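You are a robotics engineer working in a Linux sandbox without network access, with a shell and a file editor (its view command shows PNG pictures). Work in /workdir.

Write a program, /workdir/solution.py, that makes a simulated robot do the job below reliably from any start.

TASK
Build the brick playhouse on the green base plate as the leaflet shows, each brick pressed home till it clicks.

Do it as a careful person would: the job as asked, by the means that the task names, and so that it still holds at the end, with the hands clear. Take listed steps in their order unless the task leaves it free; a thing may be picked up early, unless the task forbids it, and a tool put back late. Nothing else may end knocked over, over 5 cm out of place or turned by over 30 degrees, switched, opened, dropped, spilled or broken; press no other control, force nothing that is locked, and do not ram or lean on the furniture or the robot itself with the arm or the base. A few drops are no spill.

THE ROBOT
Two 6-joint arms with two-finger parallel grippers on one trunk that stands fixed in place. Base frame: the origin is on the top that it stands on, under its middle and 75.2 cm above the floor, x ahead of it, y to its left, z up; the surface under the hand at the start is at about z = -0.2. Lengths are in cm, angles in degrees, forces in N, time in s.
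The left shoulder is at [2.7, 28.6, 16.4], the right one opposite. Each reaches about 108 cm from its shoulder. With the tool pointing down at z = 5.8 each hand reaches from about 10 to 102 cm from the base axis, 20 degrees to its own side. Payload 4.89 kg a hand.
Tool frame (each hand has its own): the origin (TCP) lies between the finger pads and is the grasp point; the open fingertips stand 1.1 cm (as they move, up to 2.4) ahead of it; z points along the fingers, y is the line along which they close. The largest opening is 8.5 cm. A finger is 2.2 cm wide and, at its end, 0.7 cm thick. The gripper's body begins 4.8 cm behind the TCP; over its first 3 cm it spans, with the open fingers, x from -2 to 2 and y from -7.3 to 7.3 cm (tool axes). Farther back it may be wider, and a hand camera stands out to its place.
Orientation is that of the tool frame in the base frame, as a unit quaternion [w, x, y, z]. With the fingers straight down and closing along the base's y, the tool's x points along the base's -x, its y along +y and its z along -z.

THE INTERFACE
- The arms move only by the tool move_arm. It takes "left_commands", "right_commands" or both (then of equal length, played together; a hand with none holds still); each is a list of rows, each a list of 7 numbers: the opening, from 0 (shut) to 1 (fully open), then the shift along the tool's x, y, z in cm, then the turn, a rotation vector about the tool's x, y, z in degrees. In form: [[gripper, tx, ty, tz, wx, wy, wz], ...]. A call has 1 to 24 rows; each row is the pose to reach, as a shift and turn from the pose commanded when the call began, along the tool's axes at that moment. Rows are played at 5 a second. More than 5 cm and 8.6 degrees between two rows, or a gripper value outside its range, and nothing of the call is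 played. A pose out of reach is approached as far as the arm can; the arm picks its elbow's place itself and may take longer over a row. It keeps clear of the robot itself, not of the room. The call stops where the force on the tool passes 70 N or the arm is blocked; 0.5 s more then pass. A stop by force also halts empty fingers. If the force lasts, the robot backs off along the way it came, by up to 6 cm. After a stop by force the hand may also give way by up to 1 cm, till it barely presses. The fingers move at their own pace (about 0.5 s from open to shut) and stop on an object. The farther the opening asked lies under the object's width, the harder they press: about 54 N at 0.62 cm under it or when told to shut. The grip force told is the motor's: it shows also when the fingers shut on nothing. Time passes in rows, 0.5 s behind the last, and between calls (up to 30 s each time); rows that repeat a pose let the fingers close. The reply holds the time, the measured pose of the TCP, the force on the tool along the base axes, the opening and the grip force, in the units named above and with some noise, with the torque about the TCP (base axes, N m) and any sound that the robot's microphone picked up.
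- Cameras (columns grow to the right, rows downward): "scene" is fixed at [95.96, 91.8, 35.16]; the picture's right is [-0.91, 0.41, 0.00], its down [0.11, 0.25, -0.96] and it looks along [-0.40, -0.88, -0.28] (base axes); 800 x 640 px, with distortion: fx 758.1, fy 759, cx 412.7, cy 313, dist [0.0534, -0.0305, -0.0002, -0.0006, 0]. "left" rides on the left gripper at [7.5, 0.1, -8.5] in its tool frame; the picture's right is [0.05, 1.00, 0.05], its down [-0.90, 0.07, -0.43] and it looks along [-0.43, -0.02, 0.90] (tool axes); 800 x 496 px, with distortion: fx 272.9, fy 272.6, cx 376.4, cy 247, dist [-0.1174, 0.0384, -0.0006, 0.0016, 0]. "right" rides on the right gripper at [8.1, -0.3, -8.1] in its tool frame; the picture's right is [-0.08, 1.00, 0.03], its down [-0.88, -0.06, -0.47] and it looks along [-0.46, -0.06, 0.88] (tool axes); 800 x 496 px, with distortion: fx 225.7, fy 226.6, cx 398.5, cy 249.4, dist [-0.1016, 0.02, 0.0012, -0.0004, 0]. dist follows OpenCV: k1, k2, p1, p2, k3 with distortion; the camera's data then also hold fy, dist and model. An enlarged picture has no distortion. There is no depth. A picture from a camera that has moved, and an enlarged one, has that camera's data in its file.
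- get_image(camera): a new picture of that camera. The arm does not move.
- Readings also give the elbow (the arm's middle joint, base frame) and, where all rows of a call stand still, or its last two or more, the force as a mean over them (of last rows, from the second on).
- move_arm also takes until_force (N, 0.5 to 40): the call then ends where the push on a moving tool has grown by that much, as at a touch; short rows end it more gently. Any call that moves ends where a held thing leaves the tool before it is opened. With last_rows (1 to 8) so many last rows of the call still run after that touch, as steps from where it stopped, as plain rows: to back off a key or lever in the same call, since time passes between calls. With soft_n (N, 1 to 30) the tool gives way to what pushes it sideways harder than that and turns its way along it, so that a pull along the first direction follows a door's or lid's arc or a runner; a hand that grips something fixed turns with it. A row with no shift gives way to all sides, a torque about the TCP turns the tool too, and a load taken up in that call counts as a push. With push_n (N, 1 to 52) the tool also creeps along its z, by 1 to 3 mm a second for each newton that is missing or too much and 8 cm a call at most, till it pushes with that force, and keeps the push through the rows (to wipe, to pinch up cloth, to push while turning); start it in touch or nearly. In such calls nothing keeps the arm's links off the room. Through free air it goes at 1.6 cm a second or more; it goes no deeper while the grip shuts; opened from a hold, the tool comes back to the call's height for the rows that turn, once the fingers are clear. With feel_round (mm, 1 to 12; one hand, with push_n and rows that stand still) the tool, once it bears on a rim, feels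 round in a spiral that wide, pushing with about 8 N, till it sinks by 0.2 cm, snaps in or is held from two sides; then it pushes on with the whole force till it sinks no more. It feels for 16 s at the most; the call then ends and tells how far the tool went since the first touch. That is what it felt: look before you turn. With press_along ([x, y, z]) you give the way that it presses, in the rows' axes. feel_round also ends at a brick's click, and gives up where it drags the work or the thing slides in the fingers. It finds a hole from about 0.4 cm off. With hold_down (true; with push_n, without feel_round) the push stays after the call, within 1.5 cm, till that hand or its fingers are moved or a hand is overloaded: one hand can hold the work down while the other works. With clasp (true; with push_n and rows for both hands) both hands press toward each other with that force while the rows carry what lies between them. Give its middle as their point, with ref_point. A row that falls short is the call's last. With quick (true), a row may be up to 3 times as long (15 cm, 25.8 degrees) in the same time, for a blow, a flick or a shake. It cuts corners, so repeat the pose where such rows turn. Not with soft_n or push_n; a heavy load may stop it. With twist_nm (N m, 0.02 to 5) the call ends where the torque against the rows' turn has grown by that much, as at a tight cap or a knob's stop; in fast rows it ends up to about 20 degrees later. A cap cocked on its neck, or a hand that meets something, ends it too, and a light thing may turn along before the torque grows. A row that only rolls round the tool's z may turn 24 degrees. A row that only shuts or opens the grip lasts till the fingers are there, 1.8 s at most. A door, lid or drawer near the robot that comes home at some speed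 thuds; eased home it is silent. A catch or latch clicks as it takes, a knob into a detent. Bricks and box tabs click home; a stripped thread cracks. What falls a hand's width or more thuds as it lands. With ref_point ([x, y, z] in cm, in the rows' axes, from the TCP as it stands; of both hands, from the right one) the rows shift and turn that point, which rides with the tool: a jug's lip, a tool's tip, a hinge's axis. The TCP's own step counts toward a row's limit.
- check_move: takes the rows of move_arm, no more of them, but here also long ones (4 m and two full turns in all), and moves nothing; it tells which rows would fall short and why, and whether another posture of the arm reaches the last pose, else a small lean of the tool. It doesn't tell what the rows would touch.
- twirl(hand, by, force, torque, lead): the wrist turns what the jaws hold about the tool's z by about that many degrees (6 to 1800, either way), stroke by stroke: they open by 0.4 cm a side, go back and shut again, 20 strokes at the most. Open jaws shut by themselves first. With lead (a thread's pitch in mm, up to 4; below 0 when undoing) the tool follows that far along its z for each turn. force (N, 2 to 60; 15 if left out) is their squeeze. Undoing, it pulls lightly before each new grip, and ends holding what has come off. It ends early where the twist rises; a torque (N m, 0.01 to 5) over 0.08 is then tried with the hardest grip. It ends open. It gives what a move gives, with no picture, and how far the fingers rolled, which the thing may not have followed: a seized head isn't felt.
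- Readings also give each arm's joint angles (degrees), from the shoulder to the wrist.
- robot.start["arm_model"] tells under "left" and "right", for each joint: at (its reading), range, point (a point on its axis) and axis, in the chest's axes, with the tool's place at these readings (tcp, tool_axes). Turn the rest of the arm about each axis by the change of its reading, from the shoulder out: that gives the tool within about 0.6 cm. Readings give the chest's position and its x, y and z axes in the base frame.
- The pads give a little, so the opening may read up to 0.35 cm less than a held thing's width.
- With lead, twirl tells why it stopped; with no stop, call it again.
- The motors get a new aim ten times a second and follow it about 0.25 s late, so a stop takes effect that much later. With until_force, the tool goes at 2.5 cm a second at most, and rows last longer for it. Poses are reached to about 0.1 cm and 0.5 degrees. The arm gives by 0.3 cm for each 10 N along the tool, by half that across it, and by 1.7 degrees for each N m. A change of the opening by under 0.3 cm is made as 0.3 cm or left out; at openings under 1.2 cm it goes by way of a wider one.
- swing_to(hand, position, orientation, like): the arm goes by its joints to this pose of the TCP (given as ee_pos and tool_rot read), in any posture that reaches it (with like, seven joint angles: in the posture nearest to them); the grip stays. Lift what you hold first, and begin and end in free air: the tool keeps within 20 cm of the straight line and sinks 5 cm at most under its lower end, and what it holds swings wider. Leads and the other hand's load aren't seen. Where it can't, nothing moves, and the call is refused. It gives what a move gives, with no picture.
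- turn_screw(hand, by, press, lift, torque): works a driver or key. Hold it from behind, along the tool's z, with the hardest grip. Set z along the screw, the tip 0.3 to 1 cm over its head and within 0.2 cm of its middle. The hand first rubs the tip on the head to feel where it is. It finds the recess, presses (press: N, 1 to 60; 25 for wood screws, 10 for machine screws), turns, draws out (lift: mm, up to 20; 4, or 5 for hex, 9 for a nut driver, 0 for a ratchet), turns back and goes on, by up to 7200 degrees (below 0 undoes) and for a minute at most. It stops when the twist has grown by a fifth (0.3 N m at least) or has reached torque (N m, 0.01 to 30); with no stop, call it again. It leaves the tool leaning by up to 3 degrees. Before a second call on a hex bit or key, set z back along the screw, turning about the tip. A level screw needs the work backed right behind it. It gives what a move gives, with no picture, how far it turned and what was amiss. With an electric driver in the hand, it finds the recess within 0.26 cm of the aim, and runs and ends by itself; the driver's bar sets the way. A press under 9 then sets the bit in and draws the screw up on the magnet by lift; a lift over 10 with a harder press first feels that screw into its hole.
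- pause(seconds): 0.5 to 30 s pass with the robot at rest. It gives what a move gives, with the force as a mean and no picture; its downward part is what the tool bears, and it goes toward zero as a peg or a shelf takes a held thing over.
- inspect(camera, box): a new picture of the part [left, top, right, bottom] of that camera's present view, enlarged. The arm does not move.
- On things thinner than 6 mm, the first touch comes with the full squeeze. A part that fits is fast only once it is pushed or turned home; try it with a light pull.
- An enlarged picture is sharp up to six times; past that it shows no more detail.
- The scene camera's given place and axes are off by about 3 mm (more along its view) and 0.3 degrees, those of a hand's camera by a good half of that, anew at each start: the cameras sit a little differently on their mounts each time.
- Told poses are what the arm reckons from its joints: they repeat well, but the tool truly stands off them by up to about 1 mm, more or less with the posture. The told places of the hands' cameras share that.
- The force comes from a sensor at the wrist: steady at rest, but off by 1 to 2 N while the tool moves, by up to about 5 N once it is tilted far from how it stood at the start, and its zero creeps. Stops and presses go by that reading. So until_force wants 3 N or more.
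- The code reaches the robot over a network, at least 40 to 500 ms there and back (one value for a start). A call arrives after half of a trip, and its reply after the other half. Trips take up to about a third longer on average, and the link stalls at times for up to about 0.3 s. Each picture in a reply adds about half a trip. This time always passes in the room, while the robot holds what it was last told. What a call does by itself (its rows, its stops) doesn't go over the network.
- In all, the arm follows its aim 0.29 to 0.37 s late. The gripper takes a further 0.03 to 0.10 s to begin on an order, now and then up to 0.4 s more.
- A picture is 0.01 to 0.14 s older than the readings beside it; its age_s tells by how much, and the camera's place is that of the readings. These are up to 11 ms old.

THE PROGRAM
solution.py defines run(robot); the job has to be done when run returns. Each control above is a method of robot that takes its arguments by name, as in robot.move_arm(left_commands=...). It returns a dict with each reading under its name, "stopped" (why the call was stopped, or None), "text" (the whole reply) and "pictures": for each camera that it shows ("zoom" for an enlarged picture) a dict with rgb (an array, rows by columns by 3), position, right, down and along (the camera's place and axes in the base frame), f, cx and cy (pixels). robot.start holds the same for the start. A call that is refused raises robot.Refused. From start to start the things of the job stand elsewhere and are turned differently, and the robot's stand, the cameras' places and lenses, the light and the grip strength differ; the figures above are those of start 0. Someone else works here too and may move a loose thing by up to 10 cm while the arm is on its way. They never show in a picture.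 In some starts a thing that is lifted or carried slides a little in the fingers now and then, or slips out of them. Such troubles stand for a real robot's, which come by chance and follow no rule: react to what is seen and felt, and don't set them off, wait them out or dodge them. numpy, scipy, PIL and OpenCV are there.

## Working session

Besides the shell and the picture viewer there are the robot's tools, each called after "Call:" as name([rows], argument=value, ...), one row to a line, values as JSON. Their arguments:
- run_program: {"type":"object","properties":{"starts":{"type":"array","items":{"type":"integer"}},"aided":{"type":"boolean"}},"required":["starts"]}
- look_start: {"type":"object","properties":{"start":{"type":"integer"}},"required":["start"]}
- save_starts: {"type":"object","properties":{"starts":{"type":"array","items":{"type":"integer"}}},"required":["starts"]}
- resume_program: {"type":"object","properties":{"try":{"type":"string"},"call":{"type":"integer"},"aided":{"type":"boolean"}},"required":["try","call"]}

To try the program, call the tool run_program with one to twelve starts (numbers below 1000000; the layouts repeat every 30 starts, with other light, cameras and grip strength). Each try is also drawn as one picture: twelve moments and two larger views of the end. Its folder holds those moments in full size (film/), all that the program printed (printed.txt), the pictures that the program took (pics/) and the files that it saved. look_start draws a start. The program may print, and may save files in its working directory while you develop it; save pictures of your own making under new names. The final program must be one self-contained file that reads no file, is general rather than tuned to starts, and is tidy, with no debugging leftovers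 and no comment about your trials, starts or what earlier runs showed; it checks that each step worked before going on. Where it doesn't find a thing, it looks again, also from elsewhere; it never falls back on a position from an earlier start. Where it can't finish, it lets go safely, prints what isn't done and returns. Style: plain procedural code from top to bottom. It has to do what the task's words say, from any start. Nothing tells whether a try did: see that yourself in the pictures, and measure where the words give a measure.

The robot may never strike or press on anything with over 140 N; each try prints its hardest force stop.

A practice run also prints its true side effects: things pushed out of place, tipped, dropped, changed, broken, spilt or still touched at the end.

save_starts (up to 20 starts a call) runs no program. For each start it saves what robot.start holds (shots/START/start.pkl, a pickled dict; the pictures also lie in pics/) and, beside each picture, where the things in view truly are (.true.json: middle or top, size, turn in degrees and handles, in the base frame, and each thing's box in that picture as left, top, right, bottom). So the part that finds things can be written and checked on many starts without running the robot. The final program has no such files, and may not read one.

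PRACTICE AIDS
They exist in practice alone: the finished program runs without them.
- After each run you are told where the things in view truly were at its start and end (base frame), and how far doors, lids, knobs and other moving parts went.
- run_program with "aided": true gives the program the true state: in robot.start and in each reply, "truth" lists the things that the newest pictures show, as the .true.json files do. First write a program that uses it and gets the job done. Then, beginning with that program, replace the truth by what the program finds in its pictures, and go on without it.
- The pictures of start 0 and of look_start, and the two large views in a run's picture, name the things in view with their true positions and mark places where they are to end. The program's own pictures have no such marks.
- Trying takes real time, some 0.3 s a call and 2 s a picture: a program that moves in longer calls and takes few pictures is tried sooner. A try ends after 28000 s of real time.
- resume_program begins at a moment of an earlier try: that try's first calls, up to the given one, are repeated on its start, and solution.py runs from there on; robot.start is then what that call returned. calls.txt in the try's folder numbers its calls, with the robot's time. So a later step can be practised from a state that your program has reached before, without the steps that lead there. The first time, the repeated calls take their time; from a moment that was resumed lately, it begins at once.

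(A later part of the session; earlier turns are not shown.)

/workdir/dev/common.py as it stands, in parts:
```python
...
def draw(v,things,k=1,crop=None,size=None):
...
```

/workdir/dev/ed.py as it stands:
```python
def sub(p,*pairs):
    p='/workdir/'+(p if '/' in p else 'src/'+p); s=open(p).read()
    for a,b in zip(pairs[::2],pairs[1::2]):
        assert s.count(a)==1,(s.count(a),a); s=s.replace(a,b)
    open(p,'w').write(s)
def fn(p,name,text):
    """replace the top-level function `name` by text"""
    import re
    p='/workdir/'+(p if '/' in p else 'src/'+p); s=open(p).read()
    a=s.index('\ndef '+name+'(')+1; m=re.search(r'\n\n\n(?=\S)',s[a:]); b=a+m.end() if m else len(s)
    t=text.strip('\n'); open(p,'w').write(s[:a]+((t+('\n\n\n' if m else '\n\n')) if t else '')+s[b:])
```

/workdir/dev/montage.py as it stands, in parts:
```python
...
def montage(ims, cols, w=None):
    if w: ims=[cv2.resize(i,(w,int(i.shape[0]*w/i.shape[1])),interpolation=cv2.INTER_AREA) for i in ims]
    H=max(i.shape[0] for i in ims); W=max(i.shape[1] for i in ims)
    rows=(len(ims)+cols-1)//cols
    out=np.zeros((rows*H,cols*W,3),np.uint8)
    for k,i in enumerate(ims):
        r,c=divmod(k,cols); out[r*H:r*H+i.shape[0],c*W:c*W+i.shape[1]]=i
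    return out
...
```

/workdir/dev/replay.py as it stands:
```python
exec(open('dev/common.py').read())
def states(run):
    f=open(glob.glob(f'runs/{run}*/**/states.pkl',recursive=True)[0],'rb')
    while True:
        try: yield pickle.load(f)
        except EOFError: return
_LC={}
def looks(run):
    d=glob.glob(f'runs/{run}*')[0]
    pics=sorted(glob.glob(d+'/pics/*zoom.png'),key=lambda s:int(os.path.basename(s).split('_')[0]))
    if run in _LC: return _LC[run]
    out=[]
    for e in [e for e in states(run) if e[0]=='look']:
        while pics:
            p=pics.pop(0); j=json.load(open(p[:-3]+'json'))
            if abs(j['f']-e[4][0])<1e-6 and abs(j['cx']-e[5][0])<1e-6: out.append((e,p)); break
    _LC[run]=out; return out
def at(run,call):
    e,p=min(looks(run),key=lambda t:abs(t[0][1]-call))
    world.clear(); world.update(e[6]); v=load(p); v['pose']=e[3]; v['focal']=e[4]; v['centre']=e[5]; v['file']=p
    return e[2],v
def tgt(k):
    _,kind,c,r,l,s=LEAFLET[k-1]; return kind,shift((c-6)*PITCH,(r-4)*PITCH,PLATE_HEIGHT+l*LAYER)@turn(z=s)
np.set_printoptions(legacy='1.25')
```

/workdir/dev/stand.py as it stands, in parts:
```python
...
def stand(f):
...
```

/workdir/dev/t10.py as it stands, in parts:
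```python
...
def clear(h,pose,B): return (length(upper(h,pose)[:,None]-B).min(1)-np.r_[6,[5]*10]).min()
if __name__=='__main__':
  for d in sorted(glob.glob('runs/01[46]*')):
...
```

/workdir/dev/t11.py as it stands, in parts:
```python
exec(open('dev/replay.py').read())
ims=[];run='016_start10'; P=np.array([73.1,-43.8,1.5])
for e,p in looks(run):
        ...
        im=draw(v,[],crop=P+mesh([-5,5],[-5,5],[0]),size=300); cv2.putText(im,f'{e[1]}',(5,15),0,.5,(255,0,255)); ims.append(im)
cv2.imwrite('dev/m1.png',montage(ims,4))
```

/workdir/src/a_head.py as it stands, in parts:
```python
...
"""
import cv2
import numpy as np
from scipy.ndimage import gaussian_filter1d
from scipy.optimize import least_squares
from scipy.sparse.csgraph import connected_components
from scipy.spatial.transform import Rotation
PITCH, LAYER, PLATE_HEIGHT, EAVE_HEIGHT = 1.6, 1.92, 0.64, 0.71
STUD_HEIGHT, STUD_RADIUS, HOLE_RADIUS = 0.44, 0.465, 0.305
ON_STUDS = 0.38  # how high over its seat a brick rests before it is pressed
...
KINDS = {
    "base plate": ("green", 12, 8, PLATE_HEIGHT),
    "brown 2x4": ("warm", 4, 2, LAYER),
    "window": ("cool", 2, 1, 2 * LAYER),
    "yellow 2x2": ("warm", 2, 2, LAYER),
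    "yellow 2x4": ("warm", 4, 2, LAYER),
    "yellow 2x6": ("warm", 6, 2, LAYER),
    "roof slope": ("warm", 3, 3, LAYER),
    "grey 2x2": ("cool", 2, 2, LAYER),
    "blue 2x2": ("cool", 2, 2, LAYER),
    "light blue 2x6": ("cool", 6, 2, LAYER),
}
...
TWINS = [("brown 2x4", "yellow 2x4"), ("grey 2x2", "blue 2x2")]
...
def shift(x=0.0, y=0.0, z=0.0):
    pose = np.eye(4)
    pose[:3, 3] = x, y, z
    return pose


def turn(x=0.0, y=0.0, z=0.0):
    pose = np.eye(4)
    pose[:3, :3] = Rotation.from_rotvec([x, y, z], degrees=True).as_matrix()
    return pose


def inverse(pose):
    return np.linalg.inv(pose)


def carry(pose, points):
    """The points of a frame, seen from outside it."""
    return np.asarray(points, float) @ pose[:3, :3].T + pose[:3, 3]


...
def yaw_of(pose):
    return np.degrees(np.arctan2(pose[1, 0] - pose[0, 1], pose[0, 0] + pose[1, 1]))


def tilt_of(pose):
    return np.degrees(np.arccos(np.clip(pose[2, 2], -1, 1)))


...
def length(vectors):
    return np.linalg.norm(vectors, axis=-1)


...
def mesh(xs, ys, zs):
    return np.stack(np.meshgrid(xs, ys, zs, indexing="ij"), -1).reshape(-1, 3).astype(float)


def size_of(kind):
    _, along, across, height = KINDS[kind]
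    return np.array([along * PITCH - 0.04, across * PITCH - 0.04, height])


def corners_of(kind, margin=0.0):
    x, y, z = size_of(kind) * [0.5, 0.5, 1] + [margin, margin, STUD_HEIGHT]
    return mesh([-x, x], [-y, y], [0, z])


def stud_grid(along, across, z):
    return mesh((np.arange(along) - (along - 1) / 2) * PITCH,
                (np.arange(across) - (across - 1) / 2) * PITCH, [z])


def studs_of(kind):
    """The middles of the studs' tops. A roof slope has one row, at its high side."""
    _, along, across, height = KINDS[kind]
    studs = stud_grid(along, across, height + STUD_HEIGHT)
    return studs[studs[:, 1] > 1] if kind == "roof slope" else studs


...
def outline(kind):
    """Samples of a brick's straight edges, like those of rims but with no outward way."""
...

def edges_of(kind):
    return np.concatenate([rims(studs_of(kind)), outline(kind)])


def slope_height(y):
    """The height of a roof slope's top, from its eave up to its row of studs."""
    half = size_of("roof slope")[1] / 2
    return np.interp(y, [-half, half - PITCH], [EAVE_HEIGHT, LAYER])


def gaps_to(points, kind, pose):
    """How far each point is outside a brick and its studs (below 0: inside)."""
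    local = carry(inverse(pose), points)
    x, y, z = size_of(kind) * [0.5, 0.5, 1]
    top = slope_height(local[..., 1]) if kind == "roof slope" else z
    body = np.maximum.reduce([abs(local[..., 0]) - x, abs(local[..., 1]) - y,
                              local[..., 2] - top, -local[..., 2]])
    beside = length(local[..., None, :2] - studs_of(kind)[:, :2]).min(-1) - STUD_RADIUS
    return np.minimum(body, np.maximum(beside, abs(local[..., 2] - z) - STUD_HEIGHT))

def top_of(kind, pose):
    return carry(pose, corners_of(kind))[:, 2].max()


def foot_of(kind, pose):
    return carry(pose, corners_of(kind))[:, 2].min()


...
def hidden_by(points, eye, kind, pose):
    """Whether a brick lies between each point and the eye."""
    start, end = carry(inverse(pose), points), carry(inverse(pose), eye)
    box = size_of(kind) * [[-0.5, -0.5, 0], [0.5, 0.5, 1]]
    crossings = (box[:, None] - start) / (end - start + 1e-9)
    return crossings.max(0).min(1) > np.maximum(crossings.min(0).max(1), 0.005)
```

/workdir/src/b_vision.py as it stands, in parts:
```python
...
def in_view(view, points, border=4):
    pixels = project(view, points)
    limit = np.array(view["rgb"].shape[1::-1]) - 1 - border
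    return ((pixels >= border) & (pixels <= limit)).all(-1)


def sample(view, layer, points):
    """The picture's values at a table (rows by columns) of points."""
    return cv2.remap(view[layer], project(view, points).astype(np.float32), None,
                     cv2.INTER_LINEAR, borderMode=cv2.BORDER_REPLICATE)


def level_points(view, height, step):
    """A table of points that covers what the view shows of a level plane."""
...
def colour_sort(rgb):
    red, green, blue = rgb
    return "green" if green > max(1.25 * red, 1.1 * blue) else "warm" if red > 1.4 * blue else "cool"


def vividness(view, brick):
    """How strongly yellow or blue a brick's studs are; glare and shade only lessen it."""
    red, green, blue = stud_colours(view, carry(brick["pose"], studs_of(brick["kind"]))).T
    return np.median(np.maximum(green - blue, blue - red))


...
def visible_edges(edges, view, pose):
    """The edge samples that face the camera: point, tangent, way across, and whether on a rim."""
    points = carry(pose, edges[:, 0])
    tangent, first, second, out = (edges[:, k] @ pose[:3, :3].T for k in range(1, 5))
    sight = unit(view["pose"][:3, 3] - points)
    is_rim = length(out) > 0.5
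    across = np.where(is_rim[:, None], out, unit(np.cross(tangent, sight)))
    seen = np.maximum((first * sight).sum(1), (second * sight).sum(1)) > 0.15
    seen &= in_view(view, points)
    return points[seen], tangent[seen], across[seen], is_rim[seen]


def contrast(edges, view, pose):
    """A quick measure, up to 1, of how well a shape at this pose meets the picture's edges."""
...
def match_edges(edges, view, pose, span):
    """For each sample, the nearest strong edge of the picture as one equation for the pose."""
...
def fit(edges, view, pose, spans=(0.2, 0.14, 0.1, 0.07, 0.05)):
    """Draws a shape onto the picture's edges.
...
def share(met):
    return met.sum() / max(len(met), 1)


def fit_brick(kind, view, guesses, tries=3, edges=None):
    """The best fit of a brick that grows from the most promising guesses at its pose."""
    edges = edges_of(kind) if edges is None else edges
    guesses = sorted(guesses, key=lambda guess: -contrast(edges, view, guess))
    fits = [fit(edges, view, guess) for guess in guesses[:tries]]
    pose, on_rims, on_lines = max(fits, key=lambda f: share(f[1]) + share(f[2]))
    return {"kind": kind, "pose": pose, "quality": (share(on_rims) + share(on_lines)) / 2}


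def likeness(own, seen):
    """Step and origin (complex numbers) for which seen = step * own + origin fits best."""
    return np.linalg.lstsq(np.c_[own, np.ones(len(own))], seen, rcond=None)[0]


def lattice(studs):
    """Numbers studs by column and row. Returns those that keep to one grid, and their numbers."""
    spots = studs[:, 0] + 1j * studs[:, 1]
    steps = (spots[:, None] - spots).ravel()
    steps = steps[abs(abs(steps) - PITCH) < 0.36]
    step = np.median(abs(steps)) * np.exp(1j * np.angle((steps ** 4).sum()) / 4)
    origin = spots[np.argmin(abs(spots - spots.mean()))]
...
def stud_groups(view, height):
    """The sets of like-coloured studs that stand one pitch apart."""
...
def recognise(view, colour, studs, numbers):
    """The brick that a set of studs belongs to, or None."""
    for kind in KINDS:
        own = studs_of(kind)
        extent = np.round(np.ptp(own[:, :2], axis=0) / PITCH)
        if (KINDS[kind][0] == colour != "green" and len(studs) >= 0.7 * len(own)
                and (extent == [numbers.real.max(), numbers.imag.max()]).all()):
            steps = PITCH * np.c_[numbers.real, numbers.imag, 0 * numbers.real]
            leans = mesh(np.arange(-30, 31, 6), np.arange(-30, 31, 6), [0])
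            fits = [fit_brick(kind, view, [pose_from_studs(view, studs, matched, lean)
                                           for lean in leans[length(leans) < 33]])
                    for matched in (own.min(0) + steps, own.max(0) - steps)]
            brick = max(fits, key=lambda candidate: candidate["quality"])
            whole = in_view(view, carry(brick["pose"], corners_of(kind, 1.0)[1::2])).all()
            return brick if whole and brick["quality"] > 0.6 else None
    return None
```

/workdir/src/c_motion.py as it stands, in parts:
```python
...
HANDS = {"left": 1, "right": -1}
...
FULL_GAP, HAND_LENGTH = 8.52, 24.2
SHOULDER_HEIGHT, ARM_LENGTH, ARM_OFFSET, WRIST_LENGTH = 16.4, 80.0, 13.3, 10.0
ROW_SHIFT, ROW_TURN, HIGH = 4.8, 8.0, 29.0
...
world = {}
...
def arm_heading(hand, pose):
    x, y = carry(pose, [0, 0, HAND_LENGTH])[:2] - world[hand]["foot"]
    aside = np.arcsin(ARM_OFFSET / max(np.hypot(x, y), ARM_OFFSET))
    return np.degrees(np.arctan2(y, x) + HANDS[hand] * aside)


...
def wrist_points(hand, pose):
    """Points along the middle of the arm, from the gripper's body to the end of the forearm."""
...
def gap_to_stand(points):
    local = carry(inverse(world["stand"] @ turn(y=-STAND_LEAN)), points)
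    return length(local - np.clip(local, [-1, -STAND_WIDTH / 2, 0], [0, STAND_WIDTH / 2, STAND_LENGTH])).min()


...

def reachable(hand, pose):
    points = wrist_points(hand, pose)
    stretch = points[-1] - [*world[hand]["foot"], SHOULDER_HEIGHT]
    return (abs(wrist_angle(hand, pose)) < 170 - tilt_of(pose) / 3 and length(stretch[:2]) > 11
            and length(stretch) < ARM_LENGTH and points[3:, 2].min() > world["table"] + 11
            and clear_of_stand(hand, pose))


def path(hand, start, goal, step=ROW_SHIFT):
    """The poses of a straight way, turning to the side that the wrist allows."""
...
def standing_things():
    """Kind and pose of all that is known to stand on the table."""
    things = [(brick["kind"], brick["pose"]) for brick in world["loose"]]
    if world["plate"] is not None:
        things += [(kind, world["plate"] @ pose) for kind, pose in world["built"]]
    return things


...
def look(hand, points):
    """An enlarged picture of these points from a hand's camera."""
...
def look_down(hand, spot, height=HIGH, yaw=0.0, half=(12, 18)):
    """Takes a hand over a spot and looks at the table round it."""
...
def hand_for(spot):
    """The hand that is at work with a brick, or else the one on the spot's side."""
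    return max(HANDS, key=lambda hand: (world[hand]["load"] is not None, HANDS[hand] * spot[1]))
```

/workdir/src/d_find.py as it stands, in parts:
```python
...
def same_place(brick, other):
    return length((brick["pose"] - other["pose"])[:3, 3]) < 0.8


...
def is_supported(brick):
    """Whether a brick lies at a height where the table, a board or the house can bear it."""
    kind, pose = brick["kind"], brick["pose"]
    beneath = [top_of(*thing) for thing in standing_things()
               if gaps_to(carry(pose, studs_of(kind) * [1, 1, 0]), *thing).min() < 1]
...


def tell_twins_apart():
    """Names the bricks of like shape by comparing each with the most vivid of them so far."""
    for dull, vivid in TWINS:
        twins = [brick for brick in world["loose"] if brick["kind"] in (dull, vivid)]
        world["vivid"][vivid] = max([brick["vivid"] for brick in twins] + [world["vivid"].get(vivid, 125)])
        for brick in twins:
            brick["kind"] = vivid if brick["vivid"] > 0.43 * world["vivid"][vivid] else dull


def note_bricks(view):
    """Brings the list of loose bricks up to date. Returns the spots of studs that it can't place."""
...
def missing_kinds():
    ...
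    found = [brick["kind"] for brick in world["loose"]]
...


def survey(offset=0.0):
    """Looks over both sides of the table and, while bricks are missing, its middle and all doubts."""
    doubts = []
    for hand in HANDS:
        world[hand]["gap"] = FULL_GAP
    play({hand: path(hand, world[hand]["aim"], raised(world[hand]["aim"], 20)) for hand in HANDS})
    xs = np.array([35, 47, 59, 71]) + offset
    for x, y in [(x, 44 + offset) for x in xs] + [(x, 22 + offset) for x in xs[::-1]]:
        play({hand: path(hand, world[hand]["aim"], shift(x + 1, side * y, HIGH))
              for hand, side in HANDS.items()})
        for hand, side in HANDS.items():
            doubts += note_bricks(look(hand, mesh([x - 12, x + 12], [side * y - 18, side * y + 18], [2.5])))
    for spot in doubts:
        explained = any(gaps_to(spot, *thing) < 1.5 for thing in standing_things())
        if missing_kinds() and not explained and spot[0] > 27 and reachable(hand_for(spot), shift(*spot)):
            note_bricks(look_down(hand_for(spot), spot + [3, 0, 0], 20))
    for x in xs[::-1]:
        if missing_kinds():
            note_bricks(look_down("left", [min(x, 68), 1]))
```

```bash
cd /workdir && cat > /tmp/e.py <<'E'
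exec(open('/workdir/dev/ed.py').read())
sub('a_head.py','STUD_HEIGHT, STUD_RADIUS, HOLE_RADIUS = 0.44, 0.465, 0.305','STUD_HEIGHT, STUD_RADIUS, HOLE_RADIUS, TUBE_RADIUS = 0.44, 0.465, 0.305, 0.5')
fn('a_head.py','rims','''
def rims(middles, radius=HOLE_RADIUS, facing=1):
    """Samples of the rims of round holes: point, tangent, two face normals, outward way."""
    angles = np.arange(16) * np.pi / 8
    out = np.tile(np.c_[np.cos(angles), np.sin(angles), 0 * angles], (len(middles), 1))
    normal = 0 * out + [0, 0, facing]
    points = np.repeat(middles, 16, 0) + radius * out
    return np.stack([points, np.cross(normal, out), normal, normal, out], 1)
''')
fn('a_head.py','edges_of','''
def edges_of(kind):
    """Samples of the holes in a brick's studs, of the tubes in its underside and of its outline."""
    tubes = stud_grid(KINDS[kind][1] - 1, KINDS[kind][2] - 1, 0)
    return np.concatenate([rims(studs_of(kind)), rims(tubes, TUBE_RADIUS, -1), outline(kind)])


def stud_ends(kind):
    """Samples, like those of an outline, of the studs' outer rims as they show from the side."""
    ends = rims(studs_of(kind), STUD_RADIUS)
    return np.stack([ends[:, 0], ends[:, 1], ends[:, 4] / 5, ends[:, 4] / 5, 0 * ends[:, 4]], 1)


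def lies_of(kind):
    """A brick's turns onto each face that it can lie on."""
    if kind == "roof slope":
        return [turn(), turn(x=-90), turn(y=90), turn(y=-90), turn(x=155)]
    return [turn(), turn(x=90), turn(y=90), turn(x=180)]
''')
sub('b_vision.py','''(second * sight).sum(1)) > 0.15
''','''(second * sight).sum(1)) > np.where(is_rim, 0.4, 0.15)
''')
fn('b_vision.py','vividness','''
def colour_of(view, brick):
    """The colour of the most vivid fifth of a brick; glare and shade dull the rest."""
    steps = np.linspace(-0.46, 0.46, 15)
    inside = size_of(brick["kind"]) * (mesh(steps, steps, steps[::2]) + [0, 0, 0.5])
    inside = inside[gaps_to(inside, brick["kind"], np.eye(4)) < -0.05]
    colours = sample(view, "rgb", carry(brick["pose"], inside)[None])[0] + 1.0
    return np.median(colours[np.argsort(np.ptp(colours, axis=1))[-len(colours) // 5:]], 0)


def vividness(view, brick):
    """How strongly yellow or blue a brick is."""
    red, green, blue = colour_of(view, brick)
    return max(green - blue, blue - red)
''')
fn('b_vision.py','fit_brick','''
def fit_brick(kind, view, guesses, tries=3, edges=None):
    """The best fit of a brick that grows from the most promising guesses at its pose."""
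    edges, bricks = edges_of(kind) if edges is None else edges, []
    for guess in sorted(guesses, key=lambda pose: -contrast(edges, view, pose))[:tries]:
        pose, on_rims, on_lines = fit(edges, view, guess)
        quality = (share(on_rims if len(on_rims) else on_lines) + share(on_lines)) / 2
        bricks.append({"kind": kind, "pose": pose, "quality": quality})
    return max(bricks, key=lambda brick: brick["quality"])


def is_whole(view, brick):
    """Whether the picture shows all of a brick and an edge on each side, so that it isn't part of more."""
    edges, pose = outline(brick["kind"]), brick["pose"]
    for side in np.r_[np.eye(3), -np.eye(3)]:
        _, misses, found, _ = match_edges(edges[(edges[:, 2:4] @ side).max(1) > 0.9], view, pose, 0.07)
        if abs(pose[2, :3] @ side) < 0.7 and share(found & (abs(misses) < 0.05)) < 0.4:
            return False
    return in_view(view, carry(pose, corners_of(brick["kind"], 0.6))).all()
''')
sub('b_vision.py','''            whole = in_view(view, carry(brick["pose"], corners_of(kind, 1.0)[1::2])).all()
            return brick if whole and brick["quality"] > 0.6 else None
    return None
''','''            return brick if brick["quality"] > 0.6 and is_whole(view, brick) else None
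    return None


def outline_guesses(view, kind, lie):
    """The poses, shifted and spun from this one, at which a brick's upper face best meets the picture."""
    step, edges = 0.1, outline(kind)
    edges = edges[(edges[:, 2:4] @ lie[2, :3]).max(1) > 0.7]
    corners, tangents = carry(lie, edges[:, 0]), edges[:, 1] @ lie[:3, :3].T
    middle = corners.mean(0)
    points = level_points(view, middle[2], step)
    flat = cv2.GaussianBlur(np.log(sample(view, "light", points)), (0, 0), 0.8)
    slope_y, slope_x = np.gradient(flat, axis=(0, 1))
    grain = ((slope_y - 1j * slope_x) ** 2).sum(2)
    grain = gaussian_filter(grain / (abs(grain) + 0.002), 0.8) * in_view(view, points)
    yaws, scores = np.arange(0, 360, 5), []
    for spin in np.exp(1j * np.radians(yaws)):
        offsets = np.round((corners - middle) @ [spin, 1j * spin, 0] / step)
        pattern = np.zeros((121, 121), np.complex64)
        cells = 60 - offsets.imag.astype(int), 60 - offsets.real.astype(int)
        pattern[cells] = np.conj(tangents @ [spin, 1j * spin, 0]) ** 2 / len(offsets)
        scores.append(fftconvolve(grain, pattern, "same").real)
    best = np.max(scores, 0)
    peaks = (best == cv2.dilate(best, np.ones((7, 7)))) & (best > 0.3)
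    order = np.argsort(-best[peaks])
    return [shift(*spot) @ turn(z=yaw) @ shift(*-middle) @ lie
            for spot, yaw in zip(points[peaks][order], yaws[np.argmax(scores, 0)][peaks][order])]
''')
sub('a_head.py','from scipy.ndimage import gaussian_filter1d\nfrom scipy.optimize import least_squares\n','from scipy.ndimage import gaussian_filter, gaussian_filter1d\nfrom scipy.optimize import least_squares\nfrom scipy.signal import fftconvolve\n')
E
python3 /tmp/e.py; cat > dev/t12.py <<'E'
exec(open('dev/replay.py').read())
def middle_of(b): return carry(b['pose'],[0,0,size_of(b['kind'])[2]/2])
def cands(view,kind):
    out=[]
    for lie in lies_of(kind):
        lie=shift(z=world['table']+0.4-foot_of(kind,lie))@lie
        G=[g for g in outline_guesses(view,kind,lie)[:150] if all(gaps_to(middle_of({'kind':kind,'pose':g}),*t)>0.3 for t in standing_things())][:12]
        for n,g in enumerate(G):
            m=middle_of({'kind':kind,'pose':g})
            for fl in (0,180):
                p=shift(*m)@turn(z=fl)@shift(*-m)@g
                e=stud_ends(kind); e=np.r_[edges_of(kind),e[~hidden_by(carry(p,e[:,0]),view['pose'][:3,3],kind,p)]]
                b=fit_brick(kind,view,[p],1,e); b['n']=n; b['whole']=is_whole(view,b); b['foot']=foot_of(kind,b['pose'])-world['table']; out.append(b)
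    return sorted(out,key=lambda b:-b['quality'])
T=[('017_start8',92,'yellow 2x2'),('017_start8',114,'roof slope'),('017_start8',133,'grey 2x2'),('017_start8',152,'brown 2x4'),('017_start8',174,'light blue 2x6'),('017_start8',205,'yellow 2x4'),('017_start8',228,'yellow 2x6'),
('017_start9',84,'roof slope'),('017_start9',103,'grey 2x2'),('017_start9',123,'brown 2x4'),('017_start9',147,'roof slope'),('017_start9',164,'yellow 2x4'),('017_start9',181,'blue 2x2')]
T=[(r,c+d,k) for r,c,k in T for d in (-2,0)]+[('016_start10',37,'brown 2x4'),('016_start10',52,'brown 2x4')]
if __name__=='__main__':
  ims=[]
  for run,c,kind in T:
    h,v=at(run,c); world['loose']=[b for b in world['loose'] if b['quality']>0.5 and tilt_of(b['pose'])<35 and not (run=='016_start10' and b['pose'][0,3]>72)]; t=time.time()
    C=cands(v,kind); b=C[0]; U=[]
    for x in C:
        if not any(length(middle_of(x)-middle_of(u))<.4 and x['pose'][:3,2]@u['pose'][:3,2]>.9 for u in U): U.append(x)
    print(run[-2:],c,kind,'%.1fs'%(time.time()-t),*[f"| q{x['quality']:.2f} n{x['n']} w{int(x['whole'])} t{tilt_of(x['pose']):.0f} f{x['foot']:.1f} {middle_of(x)[:2].round()}" for x in U[:3]],colour_of(v,b))
    ims.append(draw(v,[b],crop=middle_of(b)+mesh([-4,4],[-4,4],[0]),size=220))
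  cv2.imwrite('dev/m1.png',montage(ims,7))
E
python3 dev/t12.py
```

```text
t8 90 yellow 2x2 3.6s | q0.95 n0 w1 t90 f-0.1 [45. 18.] | q0.77 n0 w1 t90 f-0.0 [45. 18.] | q0.62 n11 w1 t90 f1.0 [52. 11.] [211. 168.   1.]
t8 92 yellow 2x2 3.4s | q0.91 n0 w1 t89 f-0.0 [44. 18.] | q0.83 n0 w1 t92 f0.1 [44. 18.] | q0.74 n3 w1 t88 f0.8 [30. 26.] [212. 169.  20.]
t8 112 roof slope 4.3s | q1.00 n0 w1 t90 f-0.0 [ 55. -42.] | q0.79 n3 w1 t91 f0.4 [ 55. -42.] | q0.63 n1 w1 t90 f0.2 [ 50. -47.] [239.  43.   5.]
t8 114 roof slope 4.2s | q0.93 n0 w1 t92 f0.0 [ 55. -42.] | q0.71 n6 w1 t88 f-0.1 [ 53. -47.] | q0.69 n3 w1 t92 f-0.1 [ 51. -48.] [214.  26.   2.]
t8 131 grey 2x2 3.1s | q0.93 n0 w1 t89 f0.8 [ 58. -16.] | q0.92 n0 w1 t91 f0.8 [ 58. -16.] | q0.57 n11 w0 t101 f0.3 [ 65. -15.] [163.5 184.  190. ]
t8 133 grey 2x2 3.0s | q0.92 n0 w1 t92 f0.6 [ 58. -16.] | q0.89 n0 w1 t91 f0.6 [ 58. -16.] | q0.79 n0 w1 t98 f0.9 [ 58. -16.] [141. 158. 163.]
t8 150 brown 2x4 3.3s | q0.94 n1 w1 t93 f0.2 [ 64. -44.] | q0.80 n1 w1 t89 f0.2 [ 64. -44.] | q0.79 n0 w1 t91 f0.7 [ 62. -43.] [96. 62. 16.]
t8 152 brown 2x4 3.4s | q0.91 n0 w1 t89 f0.1 [ 64. -44.] | q0.89 n0 w1 t93 f-0.0 [ 64. -44.] | q0.76 n0 w1 t92 f0.8 [ 63. -44.] [106.  67.  13.]
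t8 172 light blue 2x6 3.7s | q0.96 n0 w1 t90 f-0.1 [45.  6.] | q0.85 n0 w1 t91 f-0.0 [44.  6.] | q0.71 n3 w0 t90 f-0.2 [44.  6.] [116. 175. 232.]
t8 174 light blue 2x6 3.8s | q0.97 n0 w1 t90 f-0.1 [45.  6.] | q0.85 n0 w1 t90 f-0.1 [45.  6.] | q0.77 n5 w1 t83 f0.0 [51.  2.] [119. 177. 234.]
t8 203 yellow 2x4 3.0s | q0.94 n0 w1 t93 f0.9 [60. 43.] | q0.91 n0 w1 t1 f0.6 [60. 48.] | q0.85 n0 w1 t90 f0.8 [60. 43.] [199. 160.  13.]
t8 205 yellow 2x4 2.7s | q0.96 n0 w1 t91 f0.7 [60. 43.] | q0.90 n0 w1 t0 f0.7 [60. 48.] | q0.83 n0 w1 t89 f0.8 [60. 43.] [212. 173.  45.]
t8 226 yellow 2x6 2.9s | q0.97 n0 w1 t179 f0.6 [61. 42.] | q0.71 n2 w0 t95 f-0.5 [61. 42.] | q0.66 n0 w1 t92 f0.1 [61. 41.] [193. 155.  22.]
t8 228 yellow 2x6 3.2s | q0.80 n0 w1 t173 f0.1 [61. 42.] | q0.71 n11 w0 t85 f2.5 [71. 42.] | q0.67 n1 w0 t81 f1.2 [58. 39.] [152. 112.   4.]
t9 82 roof slope 3.6s | q0.98 n0 w1 t89 f0.1 [59. 45.] | q0.81 n1 w1 t82 f0.1 [60. 45.] | q0.56 n0 w0 t91 f0.6 [59. 45.] [150.  22.  14.]
t9 84 roof slope 3.8s | q0.94 n0 w1 t88 f0.2 [59. 45.] | q0.66 n0 w0 t92 f-0.3 [59. 45.] | q0.60 n8 w1 t88 f1.1 [59. 44.] [173.  43.  37.]
t9 101 grey 2x2 2.6s | q0.87 n4 w1 t88 f-0.1 [64.  2.] | q0.85 n4 w1 t92 f0.1 [64.  1.] | q0.71 n10 w0 t179 f0.3 [ 57. -11.] [165.5 174.  166. ]
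t9 103 grey 2x2 2.6s | q0.97 n0 w1 t92 f0.1 [64.  1.] | q0.89 n0 w1 t91 f-0.0 [64.  1.] | q0.85 n5 w0 t92 f0.2 [60. -7.] [161. 170. 163.]
t9 121 brown 2x4 3.2s | q1.00 n0 w1 t180 f-0.0 [57. -0.] | q0.64 n1 w1 t90 f2.6 [55. -0.] | q0.60 n1 w0 t89 f-0.6 [57. -0.] [101.  69.  36.]
t9 123 brown 2x4 3.2s | q0.99 n0 w1 t179 f-0.0 [57. -0.] | q0.74 n6 w1 t87 f1.0 [56. -1.] | q0.73 n1 w0 t87 f0.8 [55. -0.] [109.  75.  40.]
t9 145 roof slope 3.4s | q0.54 n5 w1 t78 f1.0 [57. 22.] | q0.52 n0 w0 t81 f0.8 [58. 21.] | q0.51 n1 w0 t81 f0.9 [58. 21.] [223.  182.5 126. ]
t9 147 roof slope 3.3s | q0.96 n1 w1 t90 f0.6 [42. 19.] | q0.73 n3 w1 t90 f1.0 [41. 19.] | q0.69 n1 w1 t90 f0.7 [42. 19.] [204.  49.  44.]
t9 162 yellow 2x4 3.2s | q0.97 n0 w1 t179 f0.7 [52. 14.] | q0.95 n11 w0 t177 f0.9 [57.  0.] | q0.93 n11 w0 t178 f0.5 [57.  0.] [229. 176.  67.]
t9 164 yellow 2x4 2.7s | q0.99 n0 w0 t175 f0.6 [52. 14.] | q0.89 n1 w0 t91 f2.2 [51. 13.] | q0.88 n0 w1 t91 f2.1 [52. 14.] [233.5 179.   68. ]
t9 179 blue 2x2 2.4s | q0.99 n0 w1 t179 f-0.5 [62. 39.] | q0.72 n0 w1 t94 f-0.0 [61. 38.] | q0.71 n0 w1 t91 f0.2 [61. 38.] [ 6.  35.5 74.5]
t9 181 blue 2x2 2.4s | q0.97 n0 w1 t180 f-0.1 [62. 39.] | q0.75 n1 w1 t92 f-0.7 [61. 39.] | q0.73 n1 w0 t88 f-0.9 [61. 39.] [ 54.  94. 155.]
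10 37 brown 2x4 3.1s | q0.80 n0 w1 t8 f-0.4 [ 74. -43.] | q0.61 n4 w0 t92 f0.7 [ 65. -41.] | q0.57 n1 w0 t89 f0.9 [ 67. -42.] [85.5 62.  44. ]
10 52 brown 2x4 4.1s | q0.90 n0 w1 t8 f-0.1 [ 74. -43.] | q0.79 n3 w0 t94 f0.4 [ 74. -43.] | q0.63 n6 w0 t7 f-0.1 [ 73. -44.] [87. 60. 32.]
```

View /workdir/dev/m1.png

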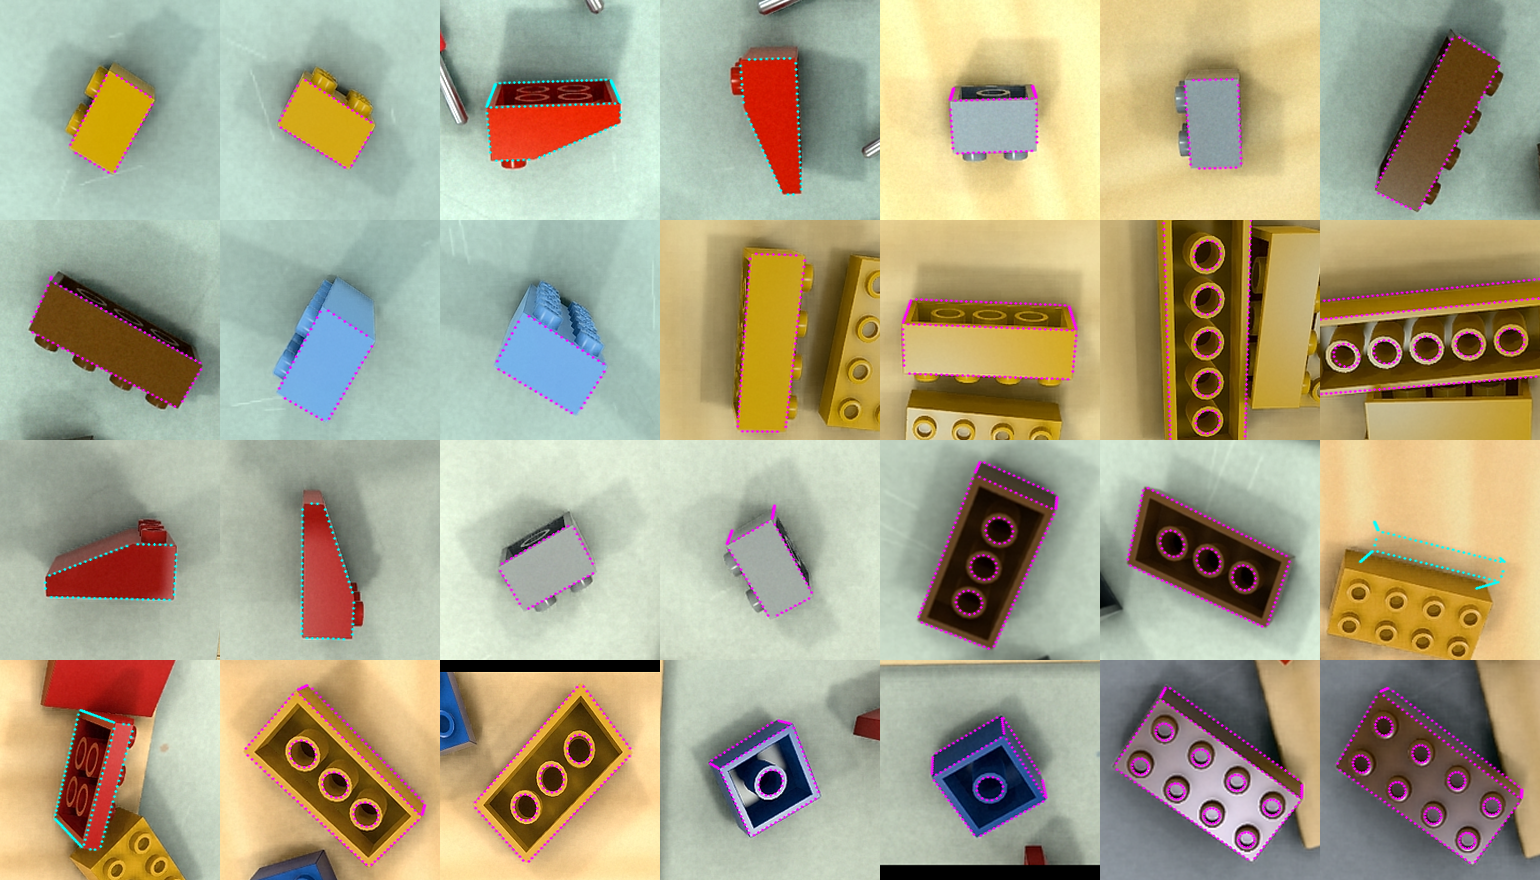

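```bash
cd /workdir && cat > /tmp/e.py <<'E'
exec(open('/workdir/dev/ed.py').read())
sub('d_find.py','''def survey(offset=0.0):''','''def hunt(view, kind):
    """The fits of a kind's outline to what is not yet known in a view, on whatever face it may lie."""
    bricks, ends, middle = [], np.tile(stud_ends(kind), (2, 1, 1)), [0, 0, size_of(kind)[2] / 2]
    for lie in lies_of(kind):
        guesses = outline_guesses(view, kind, shift(z=world["table"] + 0.5 - foot_of(kind, lie)) @ lie)
        spots = np.reshape([carry(guess, middle) for guess in guesses], (-1, 3))
        unknown = np.all([gaps_to(spots, *thing) > 0.1 for thing in standing_things()], 0)
        for k, flip, _ in mesh(np.flatnonzero(unknown)[:15], [0, 180], [0]).astype(int):
            guess = shift(*spots[k]) @ turn(z=flip) @ shift(*-spots[k]) @ guesses[k]
            shown = ~hidden_by(carry(guess, ends[:, 0]), view["pose"][:3, 3], kind, guess)
            bricks.append(fit_brick(kind, view, [guess], 1, np.r_[edges_of(kind), ends[shown]]))
    return [dict(brick, vivid=vividness(view, brick)) for brick in bricks
            if brick["quality"] > 0.74 and is_whole(view, brick) and is_supported(brick)
            and (kind == "window" or colour_sort(colour_of(view, brick)) == KINDS[kind][0])]


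def track_down(view, kind):
    """Notes a brick whose studs don't show, if a second look from another side bears its outline out."""
    first = sorted(hunt(view, kind), key=lambda brick: -brick["quality"])
    for yaw in (-70, 70) if first else ():
        spot = first[0]["pose"][:3, 3]
        if kind in missing_kinds() and can_look_at(spot):
            view = look_down(hand_for(spot), spot + [2, 0, 0], 20, yaw)
            pairs = [(one["quality"] + other["quality"], other) for other in hunt(view, kind)
                     for one in first if same_place(one, other)]
            quality, brick = max(pairs, key=lambda pair: pair[0], default=(0, None))
            if quality > 1.65:
                world["loose"].append(brick)
            note_bricks(view)


def can_look_at(spot):
    return spot[0] > 24 and reachable(hand_for(spot), shift(*spot[:2], HIGH))


def survey(offset=0.0):''',
'''    doubts = []
''','''    doubts, views = [], []
''',
'''            doubts += note_bricks(look(hand, mesh([x - 12, x + 12], [side * y - 18, side * y + 18], [2.5])))
''','''            views.append(look(hand, mesh([x - 12, x + 12], [side * y - 18, side * y + 18], [2.5])))
            doubts += note_bricks(views[-1])
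''',
'''spot[0] > 27 and reachable(hand_for(spot), shift(*spot)):
            note_bricks(look_down(hand_for(spot), spot + [3, 0, 0], 20))
    for x in xs[::-1]:
        if missing_kinds():
            note_bricks(look_down("left", [min(x, 68), 1]))
''','''can_look_at(spot) and gap_to_stand(spot) > 3:
            note_bricks(look_down(hand_for(spot), spot, 20))
    for x in xs[::-1]:
        if missing_kinds():
            views.append(look_down("left", [min(x, 68), 1]))
            note_bricks(views[-1])
    for view in views:
        for kind in sorted(missing_kinds()):
            track_down(view, kind)
''')
E
python3 /tmp/e.py; cat > dev/t13.py <<'E'
exec(open('dev/replay.py').read())
from multiprocessing import Pool
_w=is_whole
def job(run):
    global is_whole
    rej=[];out=[]
    def is_whole(v,b):
        r=_w(v,b)
        if not r and in_view(v,carry(b['pose'],corners_of(b['kind'],1.0)[1::2])).all(): rej.append(f"{b['kind']} {b['pose'][:2,3].round()} q{b['quality']:.2f}")
        return r
    b0=[e for e in states(run) if e[0]=='brick'][0]; n=0;V={}
    for e,p in looks(run):
        if e[1]<=b0[1] and e[6]['plate'] is not None and (e[6]['left']['camera error']!=np.eye(4)).any() and (e[6]['right']['camera error']!=np.eye(4)).any():
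            h,v=at(run,e[1])
            for g in stud_groups(v,world['table']+3.1):
                b=recognise(v,*g)
                if b:
                    n+=1
                    k=[o['kind'] for o in b0[2]['loose'] if same_place(o,b)]
                    if k and k[0] in np.ravel(TWINS): V.setdefault(k[0],[]).append(int(vividness(v,b)))
    return run,n,rej,{k:(min(x),max(x)) for k,x in sorted(V.items())}
with Pool(6) as p:
    for r in p.map(job,[d[5:] for d in sorted(glob.glob('runs/01[46]*'))]): print(*r)
E
OMP_NUM_THREADS=1 python3 dev/t13.py; nproc
```

```text
014_start1 37 ['grey 2x2 [ 63. -42.] q0.89'] {'blue 2x2': (141, 164), 'brown 2x4': (42, 55), 'grey 2x2': (18, 20), 'yellow 2x4': (154, 193)}
014_start2 43 ['brown 2x4 [38. 33.] q0.84'] {'blue 2x2': (153, 202), 'brown 2x4': (41, 52), 'grey 2x2': (3, 14), 'yellow 2x4': (158, 185)}
014_start4 40 ['yellow 2x6 [52. 16.] q0.91'] {'blue 2x2': (122, 162), 'brown 2x4': (32, 47), 'grey 2x2': (0, 20), 'yellow 2x4': (130, 169)}
016_start10 43 ['yellow 2x2 [ 73. -44.] q0.86'] {'blue 2x2': (120, 173), 'brown 2x4': (33, 45), 'grey 2x2': (20, 25), 'yellow 2x4': (113, 155)}
016_start34 40 [] {'blue 2x2': (116, 156), 'brown 2x4': (27, 39), 'grey 2x2': (2, 13), 'yellow 2x4': (112, 133)}
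016_start5 36 ['yellow 2x2 [65. 29.] q0.90', 'yellow 2x2 [ 34. -20.] q0.88'] {'blue 2x2': (108, 142), 'brown 2x4': (29, 35), 'grey 2x2': (-1, 7), 'yellow 2x4': (112, 146)}
016_start7 40 ['yellow 2x2 [43. 50.] q0.84', 'yellow 2x6 [41. 53.] q0.88', 'window [ 65. -38.] q0.61'] {'blue 2x2': (185, 210), 'brown 2x4': (38, 46), 'grey 2x2': (50, 52), 'yellow 2x4': (148, 199)}
016_start8 37 ['window [70. 28.] q0.69', 'yellow 2x6 [50. 32.] q0.84'] {'blue 2x2': (150, 180), 'brown 2x4': (41, 49), 'grey 2x2': (16, 20), 'yellow 2x4': (136, 161)}
016_start9 38 [] {'blue 2x2': (105, 123), 'brown 2x4': (28, 32), 'grey 2x2': (4, 11), 'yellow 2x4': (116, 127)}
2
```

```bash
cd /workdir && python3 - <<'E'
s=open('dev/t13.py').read()
s=s.replace("""q{b['quality']:.2f}")""","""q{b['quality']:.2f} "+str([round(share(m[2]&(abs(m[1])<.05)),2) for m in [match_edges(outline(b['kind'])[(outline(b['kind'])[:,2:4]@s).max(1)>.9],v,b['pose'],.07) for s in np.array([[1,0,0],[-1,0,0],[0,1,0],[0,-1,0.]])]])); IM.append(draw(v,[b],crop=b['pose'][:3,3]+mesh([-5,5],[-5,5],[1]),size=260))""").replace("rej=[];out=[]","rej=[];IM=[]").replace("return run,n,rej,{k:(min(x),max(x)) for k,x in sorted(V.items())}","return run,rej,IM").replace("print(*r)","print(*r[:2]); A+=r[2]\ncv2.imwrite('dev/m1.png',montage(A,6))").replace("with Pool(6)","A=[]\nwith Pool(2)")
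open('dev/t14.py','w').write(s)
E
OMP_NUM_THREADS=1 python3 dev/t14.py
```

```text
014_start1 ['grey 2x2 [ 63. -42.] q0.89 [1.0, 0.33, 0.73, 1.0]']
014_start2 ['brown 2x4 [38. 33.] q0.84 [0.17, 0.7, 0.79, 0.97]']
014_start4 ['yellow 2x6 [52. 16.] q0.91 [1.0, 0.3, 0.91, 0.86]']
016_start10 ['yellow 2x2 [ 73. -44.] q0.86 [1.0, 0.72, 0.04, 0.96]']
016_start34 []
016_start5 ['yellow 2x2 [65. 29.] q0.90 [1.0, 0.27, 1.0, 1.0]', 'yellow 2x2 [ 34. -20.] q0.88 [0.93, 0.33, 1.0, 1.0]']
016_start7 ['yellow 2x2 [43. 50.] q0.84 [0.8, 1.0, 0.87, 0.09]', 'yellow 2x6 [41. 53.] q0.88 [1.0, 0.93, 0.38, 1.0]', 'window [ 65. -38.] q0.61 [0.86, 0.14, 0.73, 0.4]']
016_start8 ['window [70. 28.] q0.69 [0.86, 0.46, 0.82, 0.12]', 'yellow 2x6 [50. 32.] q0.84 [0.78, 0.91, 0.34, 0.95]']
016_start9 []
```

View /workdir/dev/m1.png

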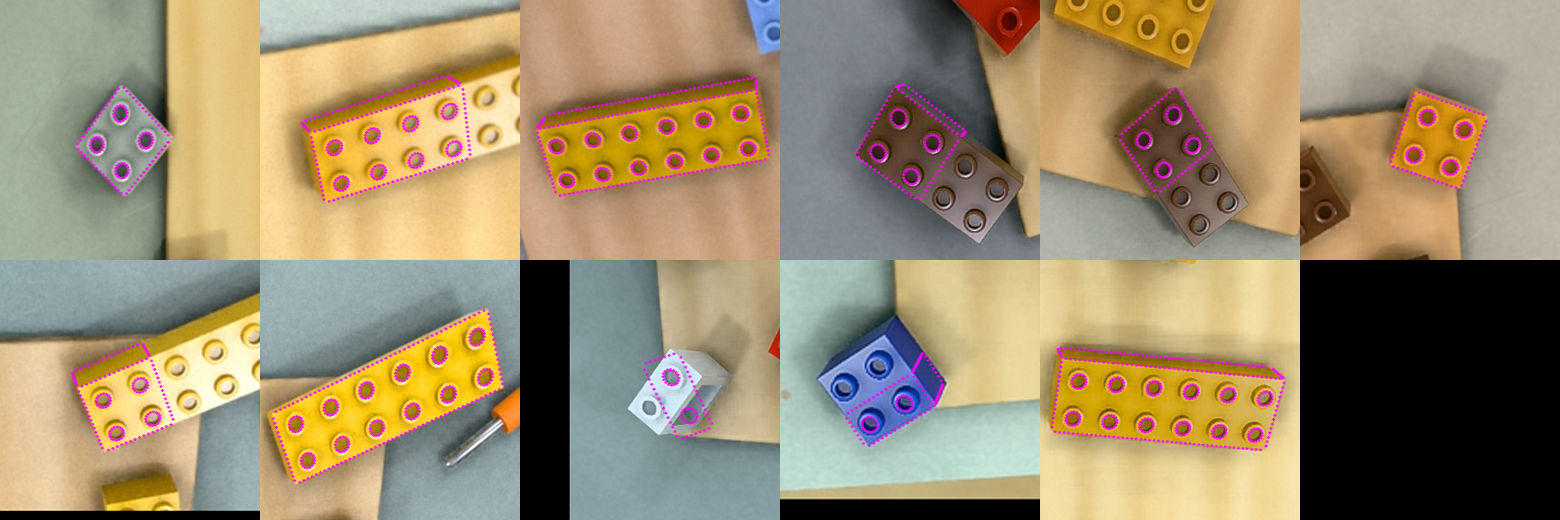

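```bash
cd /workdir && cat > /tmp/e.py <<'E'
exec(open('/workdir/dev/ed.py').read())
sub('b_vision.py','''        _, misses, found, _ = match_edges(edges[(edges[:, 2:4] @ side).max(1) > 0.9], view, pose, 0.07)
        if abs(pose[2, :3] @ side) < 0.7 and share(found & (abs(misses) < 0.05)) < 0.4:''','''        found = match_edges(edges[(edges[:, 2:4] @ side).max(1) > 0.9], view, pose, 0.1)[2]
        if abs(pose[2, :3] @ side) < 0.7 and share(found) < 0.65:''')
sub('d_find.py','0.43 * world','0.46 * world')
sub('dev/t14.py',"m[2]&(abs(m[1])<.05)","m[2]","b['pose'],.07)","b['pose'],.1)")
E
python3 /tmp/e.py; OMP_NUM_THREADS=1 python3 dev/t14.py
```

```text
014_start1 []
014_start2 ['brown 2x4 [38. 33.] q0.84 [0.35, 0.91, 0.96, 1.0]']
014_start4 []
016_start10 ['yellow 2x2 [ 73. -44.] q0.86 [1.0, 0.87, 0.09, 1.0]']
016_start34 []
016_start5 ['yellow 2x2 [65. 29.] q0.90 [1.0, 0.4, 1.0, 1.0]']
016_start7 ['yellow 2x2 [43. 50.] q0.84 [0.89, 1.0, 1.0, 0.13]', 'window [ 65. -38.] q0.61 [1.0, 0.29, 0.93, 0.67]']
016_start8 ['window [70. 28.] q0.69 [1.0, 0.74, 0.97, 0.21]']
016_start9 []
```

```bash
cd /workdir && cat > /tmp/e.py <<'E'
exec(open('/workdir/dev/ed.py').read())
sub('c_motion.py','SHOULDER_HEIGHT, ARM_LENGTH, ARM_OFFSET, WRIST_LENGTH = 16.4, 80.0, 13.3, 10.0','SHOULDER_HEIGHT, UPPER_ARM, FOREARM, ARM_OFFSET, WRIST_LENGTH = 16.4, 42.5, 39.2, 13.3, 10.0',
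'length(stretch) < ARM_LENGTH and','length(stretch) < UPPER_ARM + FOREARM - 1.7 and',
'''def reachable(hand, pose):''','''def crowding(hand, pose):
    """How far the upper arm would brush the leaflet's stand aside with the hand at this pose."""
    shoulder = shift(*world[hand]["foot"], SHOULDER_HEIGHT) @ turn(z=arm_heading(hand, pose))
    x, _, z = carry(inverse(shoulder), wrist_points(hand, pose)[-1])
    bend = (UPPER_ARM ** 2 + x * x + z * z - FOREARM ** 2) / (2 * UPPER_ARM * np.hypot(x, z))
    rise = np.degrees(np.arctan2(z, x) + np.arccos(min(bend, 1)))
    points = mesh(np.linspace(0, 25, 11), [-ARM_OFFSET * HANDS[hand]], [0])
    return max(7 - gap_to_stand(carry(shoulder @ turn(y=-rise), points)), 0)


def reachable(hand, pose):''')
sub('d_find.py','''    for lie in lies_of(kind):
        guesses = outline_guesses(view, kind, shift(z=world["table"] + 0.5 - foot_of(kind, lie)) @ lie)
''','''    house = max(top_of(*thing) for thing in world["built"]) if in_view(view, world["plate"][:3, 3]) else 1
    for lie, level in itertools.product(lies_of(kind), world["table"] + np.arange(0.5, house, LAYER)):
        guesses = outline_guesses(view, kind, shift(z=level - foot_of(kind, lie)) @ lie)
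''')
sub('a_head.py','import cv2\n','import itertools\n\nimport cv2\n')
E
python3 /tmp/e.py; cat > dev/t15.py <<'E'
exec(open('dev/replay.py').read())
h,v=at('017_start9',121)
print(world['stand'][:3,3],yaw_of(world['stand']))
p=shift(53.22,-1.38,8.65)@turn(z=21.3)@turn(-10.5,46.1); print('blocked',crowding('right',p))
p=shift(53.98,1.97,20.07); print('5N',crowding('right',p))
import re
for run in ['016_start5','016_start7','016_start8','016_start9','016_start34','016_start10']:
    from stand import stand
    d='runs/'+run; fs=sorted(glob.glob(d+'/pics/*scene.png'),key=lambda s:int(os.path.basename(s).split('_')[0])); a,b=stand(fs[0]),stand(fs[-1])
    P=[(h,e[-1][h]['aim']) for e in states(run) for h in HANDS]
    o=[]
    for s in (a,b):
        world['stand']=shift(s[0],s[1])@turn(z=s[2]); o.append([round(max(crowding(h,p) for g,p in P if g==h),1) for h in HANDS])
    print(run,a.round(1),b.round(1),o)
E
python3 dev/t15.py
```

```text
[30.2 -8.8  0. ] 7.799999999999869
blocked 4.466577864800329
5N 0
016_start5 [28.2  0.5 -2.9] [30.1 -0.2 -7.7] [[2.3, 0.9], [0, 0.2]]
016_start7 [33.7  4.4 -4.1] [35.3  4.1 -7.9] [[1.7, 0], [0, 0]]
016_start8 [28.4  7.7 -1.6] [ 32.9   6.6 -14.1] [[6.6, 0], [0.7, 0]]
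016_start9 [27.3 -9.5  3.2] [31.5 -4.1 13.9] [[0, 7.0], [0, 0]]
016_start34 [27.5 -5.2  9.6] [29.2 -5.  14.4] [[0, 5.1], [0, 2.9]]
016_start10 [30.6 -9.3  3.7] [31.6 -8.8  6.7] [[0, 6.8], [0, 4.7]]
```

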